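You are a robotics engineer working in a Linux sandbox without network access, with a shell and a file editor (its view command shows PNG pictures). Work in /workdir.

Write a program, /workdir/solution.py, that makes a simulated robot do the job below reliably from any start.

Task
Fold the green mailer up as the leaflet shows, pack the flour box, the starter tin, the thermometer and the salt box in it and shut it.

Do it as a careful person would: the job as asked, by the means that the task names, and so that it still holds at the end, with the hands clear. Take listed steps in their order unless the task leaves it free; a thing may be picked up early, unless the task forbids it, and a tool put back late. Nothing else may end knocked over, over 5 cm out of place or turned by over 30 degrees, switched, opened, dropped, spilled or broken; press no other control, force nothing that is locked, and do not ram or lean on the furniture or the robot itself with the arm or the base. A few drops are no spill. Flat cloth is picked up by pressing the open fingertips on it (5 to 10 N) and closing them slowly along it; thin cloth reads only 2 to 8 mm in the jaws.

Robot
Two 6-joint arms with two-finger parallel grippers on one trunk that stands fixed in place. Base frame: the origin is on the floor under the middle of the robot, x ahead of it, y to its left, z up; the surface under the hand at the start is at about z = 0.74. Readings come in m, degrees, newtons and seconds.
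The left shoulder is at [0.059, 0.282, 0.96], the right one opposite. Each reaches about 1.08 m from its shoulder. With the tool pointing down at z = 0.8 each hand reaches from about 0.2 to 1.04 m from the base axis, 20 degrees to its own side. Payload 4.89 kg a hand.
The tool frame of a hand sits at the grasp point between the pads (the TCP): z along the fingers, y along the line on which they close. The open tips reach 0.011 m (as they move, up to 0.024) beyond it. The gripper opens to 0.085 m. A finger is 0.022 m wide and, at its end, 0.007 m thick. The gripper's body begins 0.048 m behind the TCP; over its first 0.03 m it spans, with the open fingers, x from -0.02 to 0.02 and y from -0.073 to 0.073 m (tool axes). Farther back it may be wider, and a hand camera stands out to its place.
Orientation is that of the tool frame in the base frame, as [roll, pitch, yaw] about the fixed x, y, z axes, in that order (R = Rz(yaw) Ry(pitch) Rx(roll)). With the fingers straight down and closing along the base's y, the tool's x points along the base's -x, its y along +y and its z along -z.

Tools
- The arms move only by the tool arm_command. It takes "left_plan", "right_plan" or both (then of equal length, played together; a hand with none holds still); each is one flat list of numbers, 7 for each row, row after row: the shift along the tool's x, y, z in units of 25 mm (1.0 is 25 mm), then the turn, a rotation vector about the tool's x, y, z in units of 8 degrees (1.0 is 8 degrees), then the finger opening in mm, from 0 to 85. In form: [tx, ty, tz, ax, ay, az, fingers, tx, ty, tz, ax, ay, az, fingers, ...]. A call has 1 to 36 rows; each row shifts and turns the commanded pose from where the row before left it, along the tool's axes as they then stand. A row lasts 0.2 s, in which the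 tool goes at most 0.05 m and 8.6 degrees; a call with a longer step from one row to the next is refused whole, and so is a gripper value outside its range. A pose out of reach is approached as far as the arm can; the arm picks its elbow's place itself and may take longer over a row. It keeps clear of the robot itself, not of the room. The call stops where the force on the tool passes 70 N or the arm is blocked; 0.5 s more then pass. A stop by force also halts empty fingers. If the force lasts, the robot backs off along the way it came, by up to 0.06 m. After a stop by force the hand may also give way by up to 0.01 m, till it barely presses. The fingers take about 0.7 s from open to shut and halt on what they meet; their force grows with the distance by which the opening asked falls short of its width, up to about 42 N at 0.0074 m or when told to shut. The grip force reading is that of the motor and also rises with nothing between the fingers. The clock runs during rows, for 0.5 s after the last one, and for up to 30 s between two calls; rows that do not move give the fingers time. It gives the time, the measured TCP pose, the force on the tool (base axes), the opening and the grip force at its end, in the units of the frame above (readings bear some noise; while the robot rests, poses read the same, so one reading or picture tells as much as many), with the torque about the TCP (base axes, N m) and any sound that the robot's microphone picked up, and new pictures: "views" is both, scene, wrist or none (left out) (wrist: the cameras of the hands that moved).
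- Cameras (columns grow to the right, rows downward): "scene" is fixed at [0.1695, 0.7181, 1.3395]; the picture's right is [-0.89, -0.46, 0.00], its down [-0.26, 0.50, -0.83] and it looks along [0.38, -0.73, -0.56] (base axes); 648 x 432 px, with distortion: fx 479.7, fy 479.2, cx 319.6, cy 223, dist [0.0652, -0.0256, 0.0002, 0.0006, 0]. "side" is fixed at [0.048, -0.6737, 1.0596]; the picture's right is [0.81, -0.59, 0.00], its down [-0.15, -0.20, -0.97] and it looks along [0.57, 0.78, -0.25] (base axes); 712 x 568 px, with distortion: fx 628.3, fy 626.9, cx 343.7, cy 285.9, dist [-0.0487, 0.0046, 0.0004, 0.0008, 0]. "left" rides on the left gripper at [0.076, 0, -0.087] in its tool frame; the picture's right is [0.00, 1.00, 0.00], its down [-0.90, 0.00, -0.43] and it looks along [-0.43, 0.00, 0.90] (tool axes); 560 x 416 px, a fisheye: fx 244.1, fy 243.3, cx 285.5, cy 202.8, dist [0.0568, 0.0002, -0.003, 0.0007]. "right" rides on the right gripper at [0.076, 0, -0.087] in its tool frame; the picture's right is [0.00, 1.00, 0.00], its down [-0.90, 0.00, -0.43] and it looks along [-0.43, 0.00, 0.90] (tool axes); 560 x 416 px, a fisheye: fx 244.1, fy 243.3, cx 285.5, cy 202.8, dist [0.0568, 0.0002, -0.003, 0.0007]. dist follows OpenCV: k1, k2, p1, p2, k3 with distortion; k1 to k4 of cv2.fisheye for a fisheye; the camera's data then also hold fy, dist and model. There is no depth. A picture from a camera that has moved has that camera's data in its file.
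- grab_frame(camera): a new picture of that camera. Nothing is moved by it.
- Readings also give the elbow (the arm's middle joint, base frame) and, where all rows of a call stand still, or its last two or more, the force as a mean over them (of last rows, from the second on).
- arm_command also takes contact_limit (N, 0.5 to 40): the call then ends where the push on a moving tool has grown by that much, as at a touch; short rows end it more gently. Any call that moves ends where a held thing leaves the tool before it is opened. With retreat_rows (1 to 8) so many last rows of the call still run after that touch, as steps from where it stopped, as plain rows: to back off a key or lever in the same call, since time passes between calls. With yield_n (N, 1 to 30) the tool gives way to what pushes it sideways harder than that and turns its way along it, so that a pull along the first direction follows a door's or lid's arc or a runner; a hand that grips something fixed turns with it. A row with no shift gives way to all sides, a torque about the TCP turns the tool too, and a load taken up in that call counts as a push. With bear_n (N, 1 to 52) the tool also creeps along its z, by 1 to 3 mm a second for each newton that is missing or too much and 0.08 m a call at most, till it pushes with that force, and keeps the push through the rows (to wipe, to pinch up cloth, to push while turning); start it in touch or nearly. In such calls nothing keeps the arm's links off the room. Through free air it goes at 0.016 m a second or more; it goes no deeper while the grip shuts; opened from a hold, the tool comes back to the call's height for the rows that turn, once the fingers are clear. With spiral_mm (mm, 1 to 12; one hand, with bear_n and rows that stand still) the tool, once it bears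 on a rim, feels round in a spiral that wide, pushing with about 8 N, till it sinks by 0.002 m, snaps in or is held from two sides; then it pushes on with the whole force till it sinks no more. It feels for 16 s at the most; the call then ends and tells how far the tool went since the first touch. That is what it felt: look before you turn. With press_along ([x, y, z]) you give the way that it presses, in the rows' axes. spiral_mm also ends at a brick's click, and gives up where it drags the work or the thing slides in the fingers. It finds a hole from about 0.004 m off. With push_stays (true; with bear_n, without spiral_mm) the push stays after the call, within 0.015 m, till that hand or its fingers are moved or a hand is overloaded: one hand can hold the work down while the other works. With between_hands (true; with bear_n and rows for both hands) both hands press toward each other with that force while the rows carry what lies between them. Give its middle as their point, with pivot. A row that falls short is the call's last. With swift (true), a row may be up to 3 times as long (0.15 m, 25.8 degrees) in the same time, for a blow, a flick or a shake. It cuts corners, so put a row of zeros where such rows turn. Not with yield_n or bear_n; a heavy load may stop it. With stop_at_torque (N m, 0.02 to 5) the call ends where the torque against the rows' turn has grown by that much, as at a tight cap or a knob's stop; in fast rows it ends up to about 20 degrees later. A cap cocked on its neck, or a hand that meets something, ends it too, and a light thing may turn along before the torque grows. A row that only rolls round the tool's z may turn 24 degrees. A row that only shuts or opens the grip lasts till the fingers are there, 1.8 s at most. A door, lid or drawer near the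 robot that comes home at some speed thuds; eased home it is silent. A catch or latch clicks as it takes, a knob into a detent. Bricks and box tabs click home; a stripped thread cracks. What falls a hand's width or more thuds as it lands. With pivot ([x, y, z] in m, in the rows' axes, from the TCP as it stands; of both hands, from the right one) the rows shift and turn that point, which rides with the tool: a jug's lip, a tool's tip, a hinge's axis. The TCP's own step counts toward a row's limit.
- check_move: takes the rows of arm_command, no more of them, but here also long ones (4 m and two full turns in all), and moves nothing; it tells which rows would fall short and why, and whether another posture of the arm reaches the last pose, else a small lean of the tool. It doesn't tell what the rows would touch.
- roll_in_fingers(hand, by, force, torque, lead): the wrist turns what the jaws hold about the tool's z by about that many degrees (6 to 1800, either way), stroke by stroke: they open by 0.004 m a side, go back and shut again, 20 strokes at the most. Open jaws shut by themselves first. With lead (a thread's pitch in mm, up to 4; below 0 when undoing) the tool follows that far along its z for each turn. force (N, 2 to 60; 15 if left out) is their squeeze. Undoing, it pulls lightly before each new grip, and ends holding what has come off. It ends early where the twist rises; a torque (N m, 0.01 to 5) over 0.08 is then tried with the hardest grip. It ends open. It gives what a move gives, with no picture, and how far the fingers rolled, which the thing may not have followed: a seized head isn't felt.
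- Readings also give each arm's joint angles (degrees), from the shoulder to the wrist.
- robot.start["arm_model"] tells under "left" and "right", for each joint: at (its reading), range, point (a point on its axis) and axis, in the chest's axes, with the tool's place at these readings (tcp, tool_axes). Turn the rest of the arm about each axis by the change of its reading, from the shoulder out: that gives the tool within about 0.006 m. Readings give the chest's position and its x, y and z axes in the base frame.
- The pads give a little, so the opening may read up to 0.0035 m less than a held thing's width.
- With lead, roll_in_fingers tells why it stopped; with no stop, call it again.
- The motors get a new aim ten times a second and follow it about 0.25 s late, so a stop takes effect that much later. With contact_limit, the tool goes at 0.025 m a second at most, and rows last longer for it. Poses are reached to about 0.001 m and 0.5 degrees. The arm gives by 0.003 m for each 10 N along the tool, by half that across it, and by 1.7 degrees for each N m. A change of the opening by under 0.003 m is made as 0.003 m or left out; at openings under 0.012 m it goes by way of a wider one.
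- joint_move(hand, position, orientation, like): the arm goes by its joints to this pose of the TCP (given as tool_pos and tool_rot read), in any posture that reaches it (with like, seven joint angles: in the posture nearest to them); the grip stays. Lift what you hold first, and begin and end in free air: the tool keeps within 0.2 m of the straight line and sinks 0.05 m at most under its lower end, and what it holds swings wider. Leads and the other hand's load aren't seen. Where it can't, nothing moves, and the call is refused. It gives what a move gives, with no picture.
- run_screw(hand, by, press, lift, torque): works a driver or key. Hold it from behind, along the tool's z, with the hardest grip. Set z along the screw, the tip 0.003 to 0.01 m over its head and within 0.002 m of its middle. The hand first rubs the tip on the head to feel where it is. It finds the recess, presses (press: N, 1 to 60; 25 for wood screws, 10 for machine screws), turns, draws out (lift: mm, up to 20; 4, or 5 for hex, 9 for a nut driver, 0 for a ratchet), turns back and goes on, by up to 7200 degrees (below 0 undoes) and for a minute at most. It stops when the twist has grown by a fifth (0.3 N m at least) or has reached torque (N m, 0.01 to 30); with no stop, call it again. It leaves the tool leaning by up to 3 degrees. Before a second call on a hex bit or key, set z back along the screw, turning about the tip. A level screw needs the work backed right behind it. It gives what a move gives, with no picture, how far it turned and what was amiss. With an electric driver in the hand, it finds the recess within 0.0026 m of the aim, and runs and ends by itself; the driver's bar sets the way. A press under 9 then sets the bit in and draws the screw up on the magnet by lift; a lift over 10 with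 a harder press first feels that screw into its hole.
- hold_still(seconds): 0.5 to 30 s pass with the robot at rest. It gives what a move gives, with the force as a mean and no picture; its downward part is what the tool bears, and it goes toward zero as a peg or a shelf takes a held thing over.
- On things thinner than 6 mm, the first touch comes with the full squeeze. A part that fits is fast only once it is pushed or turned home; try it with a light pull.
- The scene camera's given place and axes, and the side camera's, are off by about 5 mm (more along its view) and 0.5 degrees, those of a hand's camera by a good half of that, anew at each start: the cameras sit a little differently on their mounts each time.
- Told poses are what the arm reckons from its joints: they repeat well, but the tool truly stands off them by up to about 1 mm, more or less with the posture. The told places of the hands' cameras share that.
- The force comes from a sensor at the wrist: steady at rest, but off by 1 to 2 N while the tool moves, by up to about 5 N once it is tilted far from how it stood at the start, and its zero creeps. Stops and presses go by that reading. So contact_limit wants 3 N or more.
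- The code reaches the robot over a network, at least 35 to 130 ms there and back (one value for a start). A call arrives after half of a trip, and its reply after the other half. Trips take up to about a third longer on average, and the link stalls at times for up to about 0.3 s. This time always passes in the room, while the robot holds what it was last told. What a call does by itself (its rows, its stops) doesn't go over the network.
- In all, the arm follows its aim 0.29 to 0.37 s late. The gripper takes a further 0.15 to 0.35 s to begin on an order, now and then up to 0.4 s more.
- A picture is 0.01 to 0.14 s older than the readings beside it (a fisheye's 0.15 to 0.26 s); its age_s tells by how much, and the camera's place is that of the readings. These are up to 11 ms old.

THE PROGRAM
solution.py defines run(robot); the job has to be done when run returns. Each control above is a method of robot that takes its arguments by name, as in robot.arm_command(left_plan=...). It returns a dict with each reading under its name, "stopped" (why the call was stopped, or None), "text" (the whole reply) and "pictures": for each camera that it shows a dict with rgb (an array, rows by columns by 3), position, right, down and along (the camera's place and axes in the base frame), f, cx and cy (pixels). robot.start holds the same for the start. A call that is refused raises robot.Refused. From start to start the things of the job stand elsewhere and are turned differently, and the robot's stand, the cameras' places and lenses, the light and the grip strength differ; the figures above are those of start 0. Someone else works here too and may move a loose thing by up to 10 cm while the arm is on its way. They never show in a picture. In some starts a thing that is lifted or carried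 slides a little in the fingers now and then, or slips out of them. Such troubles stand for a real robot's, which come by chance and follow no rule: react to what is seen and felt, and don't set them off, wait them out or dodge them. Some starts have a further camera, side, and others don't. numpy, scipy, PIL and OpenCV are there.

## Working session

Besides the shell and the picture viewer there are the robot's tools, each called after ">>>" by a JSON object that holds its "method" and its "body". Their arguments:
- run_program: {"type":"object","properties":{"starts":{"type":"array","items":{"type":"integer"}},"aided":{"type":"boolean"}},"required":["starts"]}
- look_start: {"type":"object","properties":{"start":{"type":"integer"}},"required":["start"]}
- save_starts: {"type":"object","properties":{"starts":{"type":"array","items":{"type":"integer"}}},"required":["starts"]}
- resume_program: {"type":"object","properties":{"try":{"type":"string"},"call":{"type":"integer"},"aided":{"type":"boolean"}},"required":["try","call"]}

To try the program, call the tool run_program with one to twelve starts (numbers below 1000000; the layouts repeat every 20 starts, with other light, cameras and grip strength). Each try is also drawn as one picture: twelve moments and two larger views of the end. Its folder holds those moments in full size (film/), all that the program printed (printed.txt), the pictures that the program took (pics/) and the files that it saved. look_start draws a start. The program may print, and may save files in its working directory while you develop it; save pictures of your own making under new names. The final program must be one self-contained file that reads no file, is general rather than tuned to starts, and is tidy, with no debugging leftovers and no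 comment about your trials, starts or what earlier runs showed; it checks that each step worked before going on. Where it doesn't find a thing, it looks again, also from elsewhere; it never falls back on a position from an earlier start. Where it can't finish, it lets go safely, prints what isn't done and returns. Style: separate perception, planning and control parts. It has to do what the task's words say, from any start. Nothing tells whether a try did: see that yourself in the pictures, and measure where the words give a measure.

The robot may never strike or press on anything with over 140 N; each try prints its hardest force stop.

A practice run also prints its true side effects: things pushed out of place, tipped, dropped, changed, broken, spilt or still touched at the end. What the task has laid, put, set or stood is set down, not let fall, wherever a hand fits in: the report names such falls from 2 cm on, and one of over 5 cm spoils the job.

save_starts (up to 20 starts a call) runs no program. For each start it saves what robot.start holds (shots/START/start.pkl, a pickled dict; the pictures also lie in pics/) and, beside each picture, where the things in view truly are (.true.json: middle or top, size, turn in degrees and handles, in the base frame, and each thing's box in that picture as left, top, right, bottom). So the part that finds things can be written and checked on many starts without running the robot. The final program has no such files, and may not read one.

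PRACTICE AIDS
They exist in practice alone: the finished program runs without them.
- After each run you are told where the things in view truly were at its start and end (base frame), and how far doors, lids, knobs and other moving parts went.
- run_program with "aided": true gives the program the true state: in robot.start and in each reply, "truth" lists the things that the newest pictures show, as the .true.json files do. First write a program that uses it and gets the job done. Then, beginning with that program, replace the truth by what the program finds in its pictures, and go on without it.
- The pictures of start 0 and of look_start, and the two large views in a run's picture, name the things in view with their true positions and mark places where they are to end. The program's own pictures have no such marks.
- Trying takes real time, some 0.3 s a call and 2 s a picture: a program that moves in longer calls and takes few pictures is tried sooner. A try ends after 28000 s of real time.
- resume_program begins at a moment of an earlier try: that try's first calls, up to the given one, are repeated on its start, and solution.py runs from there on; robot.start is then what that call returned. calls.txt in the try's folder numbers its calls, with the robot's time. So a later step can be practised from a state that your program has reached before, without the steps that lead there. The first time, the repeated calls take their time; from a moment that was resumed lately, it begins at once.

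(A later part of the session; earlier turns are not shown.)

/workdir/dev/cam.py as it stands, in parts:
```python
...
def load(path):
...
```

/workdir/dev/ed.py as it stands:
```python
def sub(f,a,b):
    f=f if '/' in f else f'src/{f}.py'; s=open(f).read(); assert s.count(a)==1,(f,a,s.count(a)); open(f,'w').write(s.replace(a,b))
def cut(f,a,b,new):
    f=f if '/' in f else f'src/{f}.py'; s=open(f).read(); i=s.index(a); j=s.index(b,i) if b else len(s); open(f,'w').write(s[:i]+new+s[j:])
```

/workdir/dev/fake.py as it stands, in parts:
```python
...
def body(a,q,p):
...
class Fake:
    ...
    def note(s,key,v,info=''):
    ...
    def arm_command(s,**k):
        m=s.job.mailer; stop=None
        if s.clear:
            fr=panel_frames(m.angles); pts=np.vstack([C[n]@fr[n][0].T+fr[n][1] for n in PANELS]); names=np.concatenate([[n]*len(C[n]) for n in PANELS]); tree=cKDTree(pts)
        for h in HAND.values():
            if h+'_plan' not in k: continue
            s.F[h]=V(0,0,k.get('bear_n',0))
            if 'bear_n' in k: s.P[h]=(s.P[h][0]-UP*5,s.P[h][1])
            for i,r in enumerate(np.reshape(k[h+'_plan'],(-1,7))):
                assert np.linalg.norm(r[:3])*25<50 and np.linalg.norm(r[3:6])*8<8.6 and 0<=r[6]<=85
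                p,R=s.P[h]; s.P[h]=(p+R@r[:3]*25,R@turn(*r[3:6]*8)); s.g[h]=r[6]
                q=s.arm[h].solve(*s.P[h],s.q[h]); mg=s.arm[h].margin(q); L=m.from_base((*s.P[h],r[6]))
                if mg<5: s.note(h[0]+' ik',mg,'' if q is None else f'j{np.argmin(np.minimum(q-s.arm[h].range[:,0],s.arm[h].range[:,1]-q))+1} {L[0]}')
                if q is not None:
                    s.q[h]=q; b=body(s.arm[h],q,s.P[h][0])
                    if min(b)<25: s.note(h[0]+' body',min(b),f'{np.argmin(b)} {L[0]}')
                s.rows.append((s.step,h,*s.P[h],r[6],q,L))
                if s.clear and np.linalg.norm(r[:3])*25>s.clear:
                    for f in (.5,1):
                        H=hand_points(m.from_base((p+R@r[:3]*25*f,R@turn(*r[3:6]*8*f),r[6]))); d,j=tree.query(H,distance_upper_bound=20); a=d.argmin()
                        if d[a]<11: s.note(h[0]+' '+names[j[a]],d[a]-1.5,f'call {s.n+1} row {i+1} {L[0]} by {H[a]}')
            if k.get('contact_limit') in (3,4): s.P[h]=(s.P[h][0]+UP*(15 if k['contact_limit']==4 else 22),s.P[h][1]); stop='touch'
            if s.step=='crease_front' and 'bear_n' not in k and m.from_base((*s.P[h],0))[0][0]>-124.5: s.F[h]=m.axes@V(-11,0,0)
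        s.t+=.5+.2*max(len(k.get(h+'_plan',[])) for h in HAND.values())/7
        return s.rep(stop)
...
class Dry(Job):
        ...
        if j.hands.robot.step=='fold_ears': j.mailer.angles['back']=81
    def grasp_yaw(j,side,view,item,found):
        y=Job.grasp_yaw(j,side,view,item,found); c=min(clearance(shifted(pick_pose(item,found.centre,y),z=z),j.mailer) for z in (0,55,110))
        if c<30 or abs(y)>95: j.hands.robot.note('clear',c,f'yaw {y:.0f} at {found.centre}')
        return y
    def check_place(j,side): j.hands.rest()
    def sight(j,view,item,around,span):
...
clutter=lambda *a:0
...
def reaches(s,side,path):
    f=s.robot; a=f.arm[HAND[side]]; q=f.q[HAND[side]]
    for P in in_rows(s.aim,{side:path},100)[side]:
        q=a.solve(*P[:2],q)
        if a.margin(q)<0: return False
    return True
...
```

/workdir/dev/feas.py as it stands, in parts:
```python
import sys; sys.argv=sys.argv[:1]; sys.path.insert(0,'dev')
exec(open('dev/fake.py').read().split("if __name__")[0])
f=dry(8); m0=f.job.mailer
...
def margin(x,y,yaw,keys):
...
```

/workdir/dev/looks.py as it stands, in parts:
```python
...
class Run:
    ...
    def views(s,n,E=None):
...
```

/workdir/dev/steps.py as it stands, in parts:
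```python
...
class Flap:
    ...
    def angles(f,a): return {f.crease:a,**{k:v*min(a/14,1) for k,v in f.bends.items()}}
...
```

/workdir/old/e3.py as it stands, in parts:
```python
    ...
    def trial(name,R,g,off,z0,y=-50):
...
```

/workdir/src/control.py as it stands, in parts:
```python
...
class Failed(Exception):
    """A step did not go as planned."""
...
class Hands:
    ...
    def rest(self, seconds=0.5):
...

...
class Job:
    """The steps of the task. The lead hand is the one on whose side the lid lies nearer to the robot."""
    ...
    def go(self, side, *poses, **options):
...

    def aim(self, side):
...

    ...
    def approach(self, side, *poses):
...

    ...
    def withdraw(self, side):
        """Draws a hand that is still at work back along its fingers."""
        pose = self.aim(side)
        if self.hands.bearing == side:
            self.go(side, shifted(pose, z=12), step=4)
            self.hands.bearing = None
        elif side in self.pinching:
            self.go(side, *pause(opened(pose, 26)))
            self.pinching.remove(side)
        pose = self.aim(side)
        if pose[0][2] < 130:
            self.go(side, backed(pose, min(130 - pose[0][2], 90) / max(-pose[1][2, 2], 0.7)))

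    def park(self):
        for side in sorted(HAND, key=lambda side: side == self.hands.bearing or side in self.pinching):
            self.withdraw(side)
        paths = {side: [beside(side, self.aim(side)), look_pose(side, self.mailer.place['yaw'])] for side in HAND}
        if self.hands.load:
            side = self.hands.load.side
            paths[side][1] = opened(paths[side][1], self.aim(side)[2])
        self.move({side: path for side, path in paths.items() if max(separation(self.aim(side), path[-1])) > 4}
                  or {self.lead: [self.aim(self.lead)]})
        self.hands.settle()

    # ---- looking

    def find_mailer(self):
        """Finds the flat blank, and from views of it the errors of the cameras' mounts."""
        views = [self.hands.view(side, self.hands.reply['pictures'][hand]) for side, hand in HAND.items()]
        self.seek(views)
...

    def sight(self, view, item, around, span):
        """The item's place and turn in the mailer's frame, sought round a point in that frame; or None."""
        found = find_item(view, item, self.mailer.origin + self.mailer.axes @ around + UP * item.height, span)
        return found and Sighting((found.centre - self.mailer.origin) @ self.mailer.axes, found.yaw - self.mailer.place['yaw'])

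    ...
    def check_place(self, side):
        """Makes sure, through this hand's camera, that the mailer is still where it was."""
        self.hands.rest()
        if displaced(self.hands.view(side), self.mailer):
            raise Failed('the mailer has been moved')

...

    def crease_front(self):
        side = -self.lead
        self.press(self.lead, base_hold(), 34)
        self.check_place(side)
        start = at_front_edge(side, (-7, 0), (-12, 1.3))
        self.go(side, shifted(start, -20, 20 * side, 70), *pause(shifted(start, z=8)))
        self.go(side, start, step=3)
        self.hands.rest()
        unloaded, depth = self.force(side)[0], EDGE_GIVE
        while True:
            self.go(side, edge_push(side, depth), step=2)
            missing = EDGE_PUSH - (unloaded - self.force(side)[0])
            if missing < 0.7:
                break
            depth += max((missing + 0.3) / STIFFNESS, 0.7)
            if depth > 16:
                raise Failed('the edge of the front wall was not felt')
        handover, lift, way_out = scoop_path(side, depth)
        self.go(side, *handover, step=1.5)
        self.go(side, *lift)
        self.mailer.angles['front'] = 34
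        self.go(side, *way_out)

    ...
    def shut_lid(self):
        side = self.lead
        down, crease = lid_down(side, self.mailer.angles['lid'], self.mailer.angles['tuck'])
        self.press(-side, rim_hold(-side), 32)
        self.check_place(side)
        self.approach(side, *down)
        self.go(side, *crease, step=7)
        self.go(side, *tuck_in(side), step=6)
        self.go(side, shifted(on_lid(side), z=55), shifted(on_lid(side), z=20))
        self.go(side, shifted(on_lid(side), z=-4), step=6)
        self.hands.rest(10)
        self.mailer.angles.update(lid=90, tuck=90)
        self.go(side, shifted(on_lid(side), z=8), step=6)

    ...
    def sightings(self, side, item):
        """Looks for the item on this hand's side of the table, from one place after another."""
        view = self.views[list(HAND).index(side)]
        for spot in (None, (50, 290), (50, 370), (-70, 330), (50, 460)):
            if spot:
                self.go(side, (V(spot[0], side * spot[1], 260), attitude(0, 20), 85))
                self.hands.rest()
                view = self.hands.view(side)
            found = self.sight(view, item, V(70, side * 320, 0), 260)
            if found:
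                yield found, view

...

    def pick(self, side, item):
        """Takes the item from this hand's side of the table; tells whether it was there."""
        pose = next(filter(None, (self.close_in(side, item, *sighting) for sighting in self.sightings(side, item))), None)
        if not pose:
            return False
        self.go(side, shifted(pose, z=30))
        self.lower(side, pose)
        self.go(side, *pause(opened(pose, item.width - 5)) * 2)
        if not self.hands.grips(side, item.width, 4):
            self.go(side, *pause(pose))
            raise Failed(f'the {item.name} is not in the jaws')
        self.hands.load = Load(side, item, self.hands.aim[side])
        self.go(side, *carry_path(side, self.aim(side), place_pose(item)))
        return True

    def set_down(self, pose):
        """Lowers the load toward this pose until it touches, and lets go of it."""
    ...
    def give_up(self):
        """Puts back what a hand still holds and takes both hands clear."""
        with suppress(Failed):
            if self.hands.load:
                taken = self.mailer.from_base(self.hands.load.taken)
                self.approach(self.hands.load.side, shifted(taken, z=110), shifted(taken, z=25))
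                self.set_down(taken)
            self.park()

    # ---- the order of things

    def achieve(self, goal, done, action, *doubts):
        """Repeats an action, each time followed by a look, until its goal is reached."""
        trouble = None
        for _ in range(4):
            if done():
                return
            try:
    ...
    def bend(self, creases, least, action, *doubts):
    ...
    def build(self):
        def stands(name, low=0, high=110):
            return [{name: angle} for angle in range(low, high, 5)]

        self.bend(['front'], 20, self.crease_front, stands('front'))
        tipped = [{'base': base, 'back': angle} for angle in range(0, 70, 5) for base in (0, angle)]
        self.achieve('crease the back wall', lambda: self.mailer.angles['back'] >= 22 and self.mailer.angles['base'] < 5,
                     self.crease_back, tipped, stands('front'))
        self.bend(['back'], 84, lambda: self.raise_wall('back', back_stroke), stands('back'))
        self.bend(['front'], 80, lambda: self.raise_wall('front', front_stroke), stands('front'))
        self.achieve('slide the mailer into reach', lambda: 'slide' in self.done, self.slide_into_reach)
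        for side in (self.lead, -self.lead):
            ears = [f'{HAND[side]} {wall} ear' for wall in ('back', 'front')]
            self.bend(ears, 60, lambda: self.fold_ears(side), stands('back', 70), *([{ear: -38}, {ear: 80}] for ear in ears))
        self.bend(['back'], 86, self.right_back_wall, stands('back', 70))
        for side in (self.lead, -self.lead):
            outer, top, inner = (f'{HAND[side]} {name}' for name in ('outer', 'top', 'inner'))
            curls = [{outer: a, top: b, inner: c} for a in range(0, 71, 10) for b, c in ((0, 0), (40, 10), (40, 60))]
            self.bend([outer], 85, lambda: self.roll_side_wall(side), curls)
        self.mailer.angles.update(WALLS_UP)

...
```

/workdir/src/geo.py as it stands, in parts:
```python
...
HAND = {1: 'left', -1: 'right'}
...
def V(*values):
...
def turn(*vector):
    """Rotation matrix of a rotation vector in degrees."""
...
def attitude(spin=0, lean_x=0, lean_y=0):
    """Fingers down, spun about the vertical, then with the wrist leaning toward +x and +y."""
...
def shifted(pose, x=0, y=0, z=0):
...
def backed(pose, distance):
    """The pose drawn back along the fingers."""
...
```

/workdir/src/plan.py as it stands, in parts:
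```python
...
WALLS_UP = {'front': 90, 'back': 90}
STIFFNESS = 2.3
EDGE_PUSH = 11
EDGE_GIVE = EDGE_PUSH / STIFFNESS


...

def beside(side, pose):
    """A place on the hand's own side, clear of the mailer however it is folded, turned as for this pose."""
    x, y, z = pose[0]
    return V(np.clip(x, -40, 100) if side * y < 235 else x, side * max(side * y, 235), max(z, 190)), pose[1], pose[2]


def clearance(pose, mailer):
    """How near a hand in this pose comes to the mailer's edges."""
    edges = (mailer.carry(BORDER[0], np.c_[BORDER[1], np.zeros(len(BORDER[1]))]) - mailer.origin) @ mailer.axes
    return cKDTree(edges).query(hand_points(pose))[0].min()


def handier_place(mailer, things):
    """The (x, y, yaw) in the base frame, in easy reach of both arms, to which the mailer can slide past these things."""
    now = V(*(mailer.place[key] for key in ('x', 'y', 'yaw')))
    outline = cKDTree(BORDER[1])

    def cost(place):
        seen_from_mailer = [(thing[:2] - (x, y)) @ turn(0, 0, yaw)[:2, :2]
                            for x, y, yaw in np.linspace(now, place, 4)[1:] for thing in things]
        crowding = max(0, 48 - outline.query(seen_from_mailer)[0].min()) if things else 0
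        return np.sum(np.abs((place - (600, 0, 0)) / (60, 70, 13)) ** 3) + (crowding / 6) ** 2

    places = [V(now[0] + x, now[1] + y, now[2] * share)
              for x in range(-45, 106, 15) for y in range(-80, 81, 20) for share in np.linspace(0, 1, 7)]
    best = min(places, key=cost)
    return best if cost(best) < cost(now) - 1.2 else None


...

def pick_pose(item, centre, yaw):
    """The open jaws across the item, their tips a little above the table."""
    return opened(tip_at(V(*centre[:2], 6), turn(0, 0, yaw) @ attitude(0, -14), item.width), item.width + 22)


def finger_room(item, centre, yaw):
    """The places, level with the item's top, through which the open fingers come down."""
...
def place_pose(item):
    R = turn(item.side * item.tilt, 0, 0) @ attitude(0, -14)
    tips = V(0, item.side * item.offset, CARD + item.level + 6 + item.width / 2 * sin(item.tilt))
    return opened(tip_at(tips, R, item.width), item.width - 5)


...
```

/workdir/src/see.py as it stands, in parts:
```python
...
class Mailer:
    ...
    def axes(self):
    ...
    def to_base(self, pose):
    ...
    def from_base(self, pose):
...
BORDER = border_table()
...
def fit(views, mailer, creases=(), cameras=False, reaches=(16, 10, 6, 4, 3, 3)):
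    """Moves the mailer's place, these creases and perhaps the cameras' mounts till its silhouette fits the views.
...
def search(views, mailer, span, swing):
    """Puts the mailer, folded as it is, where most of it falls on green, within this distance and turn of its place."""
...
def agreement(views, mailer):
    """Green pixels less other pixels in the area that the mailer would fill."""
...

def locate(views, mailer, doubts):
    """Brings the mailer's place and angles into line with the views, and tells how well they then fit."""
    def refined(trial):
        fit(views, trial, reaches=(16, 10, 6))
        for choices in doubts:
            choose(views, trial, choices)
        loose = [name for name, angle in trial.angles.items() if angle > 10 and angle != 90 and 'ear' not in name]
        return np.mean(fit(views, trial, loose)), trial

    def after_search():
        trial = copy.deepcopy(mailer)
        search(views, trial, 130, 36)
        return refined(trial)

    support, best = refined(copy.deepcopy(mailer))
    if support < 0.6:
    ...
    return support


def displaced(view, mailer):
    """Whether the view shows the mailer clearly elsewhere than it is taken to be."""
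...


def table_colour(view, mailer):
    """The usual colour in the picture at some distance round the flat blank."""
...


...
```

```bash
cd /workdir && python3 - <<'E'
exec(open('dev/ed.py').read())
# planning
cut('plan','def beside(','def clearance(','''def beside(side, pose):
    """A place on the hand's own side, clear of the mailer and of the arm's own shoulder, turned as for this pose."""
    (x, y, z), R, gap = pose
    nearest = -40 + 120 * max(R[0, 2], 0)
    return V(np.clip(x, nearest, 100) if side * y < 235 else x, side * max(side * y, 235), max(z, 190)), R, gap


''')
cut('plan','    outline = cKDTree(BORDER[1])','    places = [V(','''    footprint, with_lid = cKDTree(BORDER[1][BORDER[1][:, 0] < 113]), cKDTree(BORDER[1])

    def room(outline, x, y, yaw):
        return min((outline.query((thing[:2] - (x, y)) @ turn(0, 0, yaw)[:2, :2])[0] for thing in things), default=99)

    def cost(place):
        least = min(room(with_lid, *place), *(room(footprint, *step) for step in np.linspace(now, place, 4)[1:]))
        return np.sum(np.abs((place - (600, 0, 0)) / (60, 70, 13)) ** 3) + (max(0, 48 - least) / 6) ** 2

''')
sub('plan','''def pick_pose(item, centre, yaw):''','''def pick_pose(item, centre, yaw, lean):''')
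sub('plan','turn(0, 0, yaw) @ attitude(0, -14), item.width), item.width + 22)','turn(0, 0, yaw) @ attitude(0, lean), item.width), item.width + 22)')
sub('plan','R = turn(item.side * item.tilt, 0, 0) @ attitude(0, -14)','R = turn(item.side * item.tilt, 0, 0) @ attitude(0, PACKING_LEAN)')
sub('plan','''EDGE_PUSH = 11
EDGE_GIVE = EDGE_PUSH / STIFFNESS
''','''EDGE_GIVE = 4.8
PACKING_LEAN = -14
''')
# perception
sub('see','''        return np.mean(fit(views, trial, loose)), trial
''','''        return np.mean(fit(views, trial, loose_creases(trial))), trial
''')
sub('see','''        loose = [name for name, angle in trial.angles.items() if angle > 10 and angle != 90 and 'ear' not in name]
''','')
sub('see','def locate(','''def loose_creases(mailer):
    """The creases whose angles are worth measuring. One that stands at exactly 90 degrees is locked."""
    return [name for name, angle in mailer.angles.items()
            if angle != 90 and (angle > 10 and 'ear' not in name or name == 'lid' and mailer.angles['back'] == 90)]


def locate(''')
cut('see','def displaced(','def table_colour(','''def displaced(earlier, view, mailer):
    """Whether the view shows the mailer clearly elsewhere than an earlier view of the same camera did."""
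    then, now = copy.deepcopy(mailer), copy.deepcopy(mailer)
    fit([earlier], then)
    if fit([view], now)[0] < 0.4:
        search([view], now, 130, 36)
        fit([view], now)
    shift = np.linalg.norm(now.origin - then.origin) + 1.5 * abs(now.place['yaw'] - then.place['yaw'])
    return shift > 7 and agreement([view], now) > 1.03 * agreement([view], then)


''')
# control
sub('control','''        if displaced(self.hands.view(side), self.mailer):''','''        if displaced(self.last_view(side), self.hands.view(side), self.mailer):''')
sub('control','''    def sight(self, view''','''    def last_view(self, side):
        return self.views[list(HAND).index(side)]

    def sight(self, view''')
sub('control',"view = self.views[list(HAND).index(side)]","view = self.last_view(side)")
sub('control','''            self.go(side, backed(pose, min(130 - pose[0][2], 90) / max(-pose[1][2, 2], 0.7)))
''','''            try:
                self.go(side, backed(pose, min(130 - pose[0][2], 90) / max(-pose[1][2, 2], 0.7)))
            except Failed:
                self.go(side, shifted(self.aim(side), z=60))
''')
sub('control','def crease_front(self):','def crease_front(self, push):')
sub('control','missing = EDGE_PUSH - ','missing = push - ')
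sub('control',"        self.bend(['front'], 20, self.crease_front, stands('front'))","        pushes = iter((11.5, 12.5, 13.5, 14.5))\n        self.bend(['front'], 20, lambda: self.crease_front(next(pushes)), stands('front'))")
sub('control',"self.mailer.angles.update(WALLS_UP)","self.mailer.angles['back'] = 90")
sub('control',"update(lid=90, tuck=90)","update(front=90, lid=90, tuck=90)")
cut('control','    def grasp_yaw(','    def pick(self','''    def grasp(self, side, view, item, found):
        """Of the (yaw, lean) of the hand that take the item and that the arm reaches, the one with most room."""
        period = 30 if item.round else 90 if item.length == item.width else 180
        yaws = np.arange((0 if item.round else found.yaw + 150) % period - 150, 151, period)

        def cost(way):
            yaw, lean = way
            room = self.mailer.origin + finger_room(item, found.centre, yaw) @ self.mailer.axes.T
            free = min(clearance(shifted(pick_pose(item, found.centre, *way), z=z), self.mailer) for z in (0, 55, 110))
            return clutter(view, room) + max(0, 25 - free) / 40 + (yaw / 400) ** 2 + 0.7 * (lean != PACKING_LEAN)

        for way in sorted(((yaw, lean) for yaw in yaws for lean in (PACKING_LEAN, 0)), key=cost):
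            pose = pick_pose(item, found.centre, *way)
            if self.hands.reaches(side, [self.mailer.to_base(shifted(pose, x, 0, z)) for x, z in ((0, 110), (-5, 0))]):
                return way
        raise Failed(f'the {item.name} is out of reach')

    def close_in(self, side, item, found, view):
        """Comes down over a sighting, looking again on the way; gives the grasp, or None if the item isn't there."""
        way = self.grasp(side, view, item, found)
        for height, span in ((110, 25), (55, 8)):
            self.go(side, shifted(pick_pose(item, found.centre, *way), z=height))
            self.hands.rest()
            view = self.hands.view(side)
            found = self.sight(view, item, found.centre, span)
            if not found:
                self.go(side, shifted(self.aim(side), z=200 - height))
                return None
            if height > 100:
                way = self.grasp(side, view, item, found)
        return pick_pose(item, found.centre, *way)

''')
cut('control','        with suppress(Failed):\n            if self.hands.load:','    # ---- the order','''        if self.hands.load:
            with suppress(Failed):
                taken = self.mailer.from_base(self.hands.load.taken)
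                self.approach(self.hands.load.side, shifted(taken, z=110), shifted(taken, z=25))
                self.set_down(taken)
        for side in HAND:
            with suppress(Failed):
                self.withdraw(side)
        with suppress(Failed):
            self.park()

''')
cut('dev/fake.py','    def grasp_yaw(','    def check_place','''    def grasp(j,side,view,item,found):
        y=Job.grasp(j,side,view,item,found); c=min(clearance(shifted(pick_pose(item,found.centre,*y),z=z),j.mailer) for z in (0,55,110))
        if c<30 or abs(y[0])>95 or y[1]==0: j.hands.robot.note('clear',c,f'way {V(*y)} at {found.centre}')
        return y
''')
sub('dev/fake.py',"if a.margin(q)<0: return False","if a.margin(q)<0 or min(body(a,q,P[0]))<0: return False")
sub('dev/fake.py',"m.axes@V(-11,0,0)","m.axes@V(-11.5,0,0)")
E
cat > dry <<'E'
#!/bin/bash
(python3 dev/fake.py 0 0 1 2 3 4 5 6 7 8 9 > tmp/f0.txt 2>&1 &  python3 dev/fake.py 0 10 11 12 13 14 15 16 17 18 19 > tmp/f1.txt 2>&1; wait); cat tmp/f0.txt tmp/f1.txt | sed 's/ t=.*//' | cut -c1-130
E
chmod +x dry; ./dry; python3 dev/fake.py 18 5 | cut -c1-140
```

```text
FAILED crease_front the edge of the front wall was not felt
FAILED crease_front the edge of the front wall was not felt
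FAILED crease_front the edge of the front wall was not felt
FAILED crease_front the edge of the front wall was not felt
Traceback (most recent call last):
  File "/workdir/dev/fake.py", line 95, in <module>
    f=dry(n,clear); p=f.job.mailer.place
  File "/workdir/dev/fake.py", line 91, in dry
    f=Fake(n,clear); j=f.job=Dry(f); j.find_mailer(); j.build(); j.fill(); j.close(); return f
                                                      ~~~~~~~^^
  File "<string>", line 1319, in build
  File "<string>", line 1311, in bend
  File "<string>", line 1308, in achieve
Failed: could not fold the front (the edge of the front wall was not felt)
FAILED crease_front the edge of the front wall was not felt
FAILED crease_front the edge of the front wall was not felt
FAILED crease_front the edge of the front wall was not felt
FAILED crease_front the edge of the front wall was not felt
Traceback (most recent call last):
  File "/workdir/dev/fake.py", line 95, in <module>
    f=dry(n,clear); p=f.job.mailer.place
  File "/workdir/dev/fake.py", line 91, in dry
    f=Fake(n,clear); j=f.job=Dry(f); j.find_mailer(); j.build(); j.fill(); j.close(); return f
                                                      ~~~~~~~^^
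  File "<string>", line 1319, in build
  File "<string>", line 1311, in bend
  File "<string>", line 1308, in achieve
Failed: could not fold the front (the edge of the front wall was not felt)
FAILED crease_front the edge of the front wall was not felt
FAILED crease_front the edge of the front wall was not felt
FAILED crease_front the edge of the front wall was not felt
FAILED crease_front the edge of the front wall was not feltTraceback (most recent call last):
  File "/workdir/dev/fake.py", line 95, in <module>
    f=dry(n,clear); p=f.job.mailer.place
  File "/workdir/dev/fake.py", line 91, in dry
    f=Fake(n,clear); j=f.job=Dry(f); j.find_mailer(); j.build(); j.fill(); j.close(); return f
                                                      ~~~~~~~^^
  File "<string>", line 1319, in build
  File "<string>", line 1311, in bend
  File "<string>", line 1308, in achieve
Failed: could not fold the front (the edge of the front wall was not felt)
```

```bash
cd /workdir && sed -i "s/s.step=='crease_front'/s.step.startswith('crease_front')/" dev/fake.py && ./dry 2>&1 | tail -40; python3 dev/fake.py 18 5 | cut -c1-140
```

```text
0 [0.557, -0.039] -22.0 (617,1,-0)
1 [0.541, -0.031] 35.0 (556,-11,6)
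     pack flour box clear 77 way [-115.  -14.] at [ 86. 245.   0.]
2 [0.611, -0.046] 23.0 (596,-6,0)
3 [0.565, 0.069] -14.0 (595,29,-0)
4 [0.588, 0.01] 18.0 (603,10,0)
5 [0.472, -0.103] -30.0 (577,-83,-0)
     raise_wall front r ik 4 j3 [  27. -235.  190.]
     raise_wall front r body -7 0 [  27. -235.  190.]
6 [0.443, 0.016] 4.0 (548,36,4)
     fold_ears l body 24 0 [-120.  166.   63.]
     pack salt box clear 4 way [  5. -14.] at [ 100. -195.    0.]
7 [0.63, -0.059] 33.0 (585,-19,0)
8 [0.596, 0.07] -4.0 (596,70,-4)
9 [0.635, 0.044] -17.0 (605,4,-3)
10 [0.537, -0.067] -8.0 (597,-7,-0)
11 [0.54, 0.008] 19.0 (600,8,0)
12 [0.458, 0.007] -4.0 (563,27,-0)
     pack flour box clear 16 way [  8. -14.] at [118. 184.   0.]
13 [0.477, 0.023] -1.0 (582,3,-0)
     pack starter tin l body 8 0 [-208.  279.   26.]
     pack salt box clear 247 way [-14.   0.] at [-205. -374.    0.]
14 [0.577, 0.071] -10.0 (577,11,-0)
     pack salt box clear 23 way [  3. -14.] at [ 136. -173.    0.]
15 [0.578, 0.039] -29.0 (593,39,-0)
16 [0.692, -0.007] -31.0 (662,-47,-10)
17 [0.584, -0.083] 34.0 (584,-3,6)
18 [0.577, -0.027] 42.0 (607,-7,0)
19 [0.503, 0.104] -12.0 (593,84,-0)
5 [0.472, -0.103] -30.0 (577,-83,-0) t=592 calls=265
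     crease_front 11.5 r base 5 call 10 row 1 [ 6.  0. 23.] by [12. 50.  8.]
     crease_front 11.5 l front 4 call 19 row 4 [-126.   -0.   55.] by [-98. -32.  37.]
     crease_back r back 5 call 25 row 1 [ 94. -23.  34.] by [ 90. -30.   8.]
     crease_back l front -1 call 28 row 23 [-114.  -16.   37.] by [-96.  -7.  29.]
     raise_wall back l left inner 5 call 41 row 1 [ -0. 183.  26.] by [ 45. 185.   8.]
     raise_wall back r tuck -1 call 44 row 28 [218. -75. 134.] by [212. -62. 124.]
     raise_wall front l left inner 5 call 54 row 1 [ -0. 183.  26.] by [ 45. 185.   8.]
     raise_wall front r ik 4 j3 [  27. -235.  190.]
     raise_wall front r body -7 0 [  27. -235.  190.]
     raise_wall front r front 7 call 57 row 17 [-134.   14.   50.] by [-111.   11.   35.]
     slide_into_reach l front 6 call 71 row 1 [-54.  64.  80.] by [-41.  64.  60.]
     fold_ears r right wing 1 call 78 row 14 [125. -82.  45.] by [  45. -133.  128.]
     fold_ears l front 6 call 86 row 1 [-54.  64.  80.] by [-41.  64.  60.]
     fold_ears l left wing 3 call 93 row 14 [125.  82.  45.] by [ 70. 131. 124.]
     fold_ears l left back ear 3 call 93 row 16 [106. 103.  45.] by [ 93. 128.  40.]
     fold_ears r front 6 call 101 row 1 [-54. -64.  80.] by [-41. -64.  60.]
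     right_back_wall r right wing 3 call 110 row 1 [  88. -112.  106.] by [  56. -132.  120.]
     right_back_wall l front 6 call 113 row 1 [-54.  64.  80.] by [-41.  64.  60.]
     roll_side_wall -1 r tuck 7 call 129 row 3 [ -2. -90. 106.] by [ 43. -75. 195.]
     roll_side_wall -1 l front 6 call 135 row 1 [-54.  64.  80.] by [-41.  64.  60.]
     roll_side_wall 1 l tuck 7 call 151 row 3 [ -2.  90. 106.] by [ 43.  75. 195.]
     roll_side_wall 1 r front 6 call 157 row 1 [-54. -64.  80.] by [-41. -64.  60.]
     pack flour box l base -1 call 171 row 2 [-5. 30. 11.] by [-11.  54.   2.]
     pack starter tin l left inner 2 call 188 row 2 [-5. 35. 26.] by [-24.  85.  62.]
     pack starter tin l base -1 call 188 row 2 [-5. 35. 26.] by [-11.   6.   1.]
     pack thermometer r base -1 call 204 row 2 [ -5. -29.  11.] by [-10. -54.   2.]
     pack salt box r right top 5 call 221 row 2 [ -6. -32.  26.] by [-26. -81.  63.]
     pack salt box r base -1 call 221 row 2 [ -6. -32.  26.] by [-11. -14.   1.]
     fold_wing -1 l front 6 call 227 row 2 [-54.  31.  68.] by [-41.  41.  60.]
     fold_wing 1 r front 6 call 238 row 2 [-54. -31.  68.] by [-41. -41.  60.]
     shut_lid l left outer 5 call 249 row 1 [-17. 106.  85.] by [ 5. 99. 64.]
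```

```bash
cd /workdir && python3 - <<'E'
exec(open('dev/ed.py').read())
cut('plan','def beside(','def clearance(','''def beside(side, pose):
    """A place in front of the mailer or on the hand's own side, clear of it however it is folded, turned as for this pose."""
    (x, y, z), R, gap = pose
    if x > -90 and side * y < 235:
        x, y = np.clip(x, -40, 100), side * 235
    return V(x, y, max(z, 190)), R, gap


''')
E
./dry 2>&1 | grep -B1 'body\|ik\|FAIL\|Err'; python3 dev/fake.py 18 5 18 | cut -c1-140 | grep -v "pack\|front 6\|tuck 7"
```

```text
6 [0.443, 0.016] 4.0 (548,36,4)
     fold_ears l body 24 0 [-120.  166.   63.]
--
13 [0.477, 0.023] -1.0 (582,3,-0)
     pack starter tin l body 8 0 [-208.  279.   26.]
5 [0.472, -0.103] -30.0 (577,-83,-0) t=587 calls=265
     crease_front 11.5 r base 5 call 10 row 1 [ 6.  0. 23.] by [12. 50.  8.]
     crease_front 11.5 l front 4 call 19 row 4 [-126.   -0.   55.] by [-98. -32.  37.]
     crease_back r back 5 call 25 row 1 [ 94. -23.  34.] by [ 90. -30.   8.]
     crease_back l front -1 call 28 row 17 [-114.  -16.   37.] by [-96.  -7.  29.]
     raise_wall back l left inner 5 call 41 row 1 [ -0. 183.  26.] by [ 45. 185.   8.]
     raise_wall back r tuck -1 call 44 row 28 [218. -75. 134.] by [212. -62. 124.]
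     raise_wall front l left inner 5 call 54 row 1 [ -0. 183.  26.] by [ 45. 185.   8.]
     raise_wall front r front 7 call 57 row 12 [-134.   14.   50.] by [-111.   11.   35.]
     fold_ears r right wing 1 call 78 row 14 [125. -82.  45.] by [  45. -133.  128.]
     fold_ears l left wing 3 call 93 row 14 [125.  82.  45.] by [ 70. 131. 124.]
     fold_ears l left back ear 3 call 93 row 16 [106. 103.  45.] by [ 93. 128.  40.]
     right_back_wall r right wing 3 call 110 row 1 [  88. -112.  106.] by [  56. -132.  120.]
     shut_lid l left outer 5 call 249 row 1 [-17. 106.  85.] by [ 5. 99. 64.]
18 [0.577, -0.027] 42.0 (607,-7,0) t=582 calls=265
     crease_front 11.5 l base 5 call 10 row 1 [ 6. -0. 23.] by [ 12. -50.   8.]
     crease_front 11.5 r front 4 call 19 row 4 [-126.   -0.   55.] by [-98.  32.  37.]
     crease_back l back 5 call 25 row 1 [94. 23. 34.] by [90. 30.  8.]
     crease_back r front -1 call 28 row 17 [-114.   16.   37.] by [-96.   7.  29.]
     raise_wall back r right inner 5 call 41 row 1 [  -0. -183.   26.] by [  45. -185.    8.]
     raise_wall back l tuck -1 call 44 row 28 [218.  75. 134.] by [218.  51. 129.]
     raise_wall front r right inner 5 call 54 row 1 [   0. -183.   26.] by [  45. -185.    8.]
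     raise_wall front l front 7 call 57 row 12 [-134.  -14.   50.] by [-111.  -11.   35.]
     fold_ears l left wing 1 call 78 row 14 [125.  82.  45.] by [ 45. 133. 128.]
     fold_ears r right wing 3 call 93 row 14 [125. -82.  45.] by [  70. -131.  124.]
     fold_ears r right back ear 3 call 93 row 16 [ 106. -103.   45.] by [  93. -128.   40.]
     right_back_wall l left wing 3 call 110 row 1 [ 88. 112. 106.] by [ 56. 132. 120.]
     shut_lid r right outer 5 call 249 row 1 [ -17. -106.   85.] by [  9. -99.  64.]
```

```bash
cd /workdir && ./mk dev
```

```text
(no output)
```

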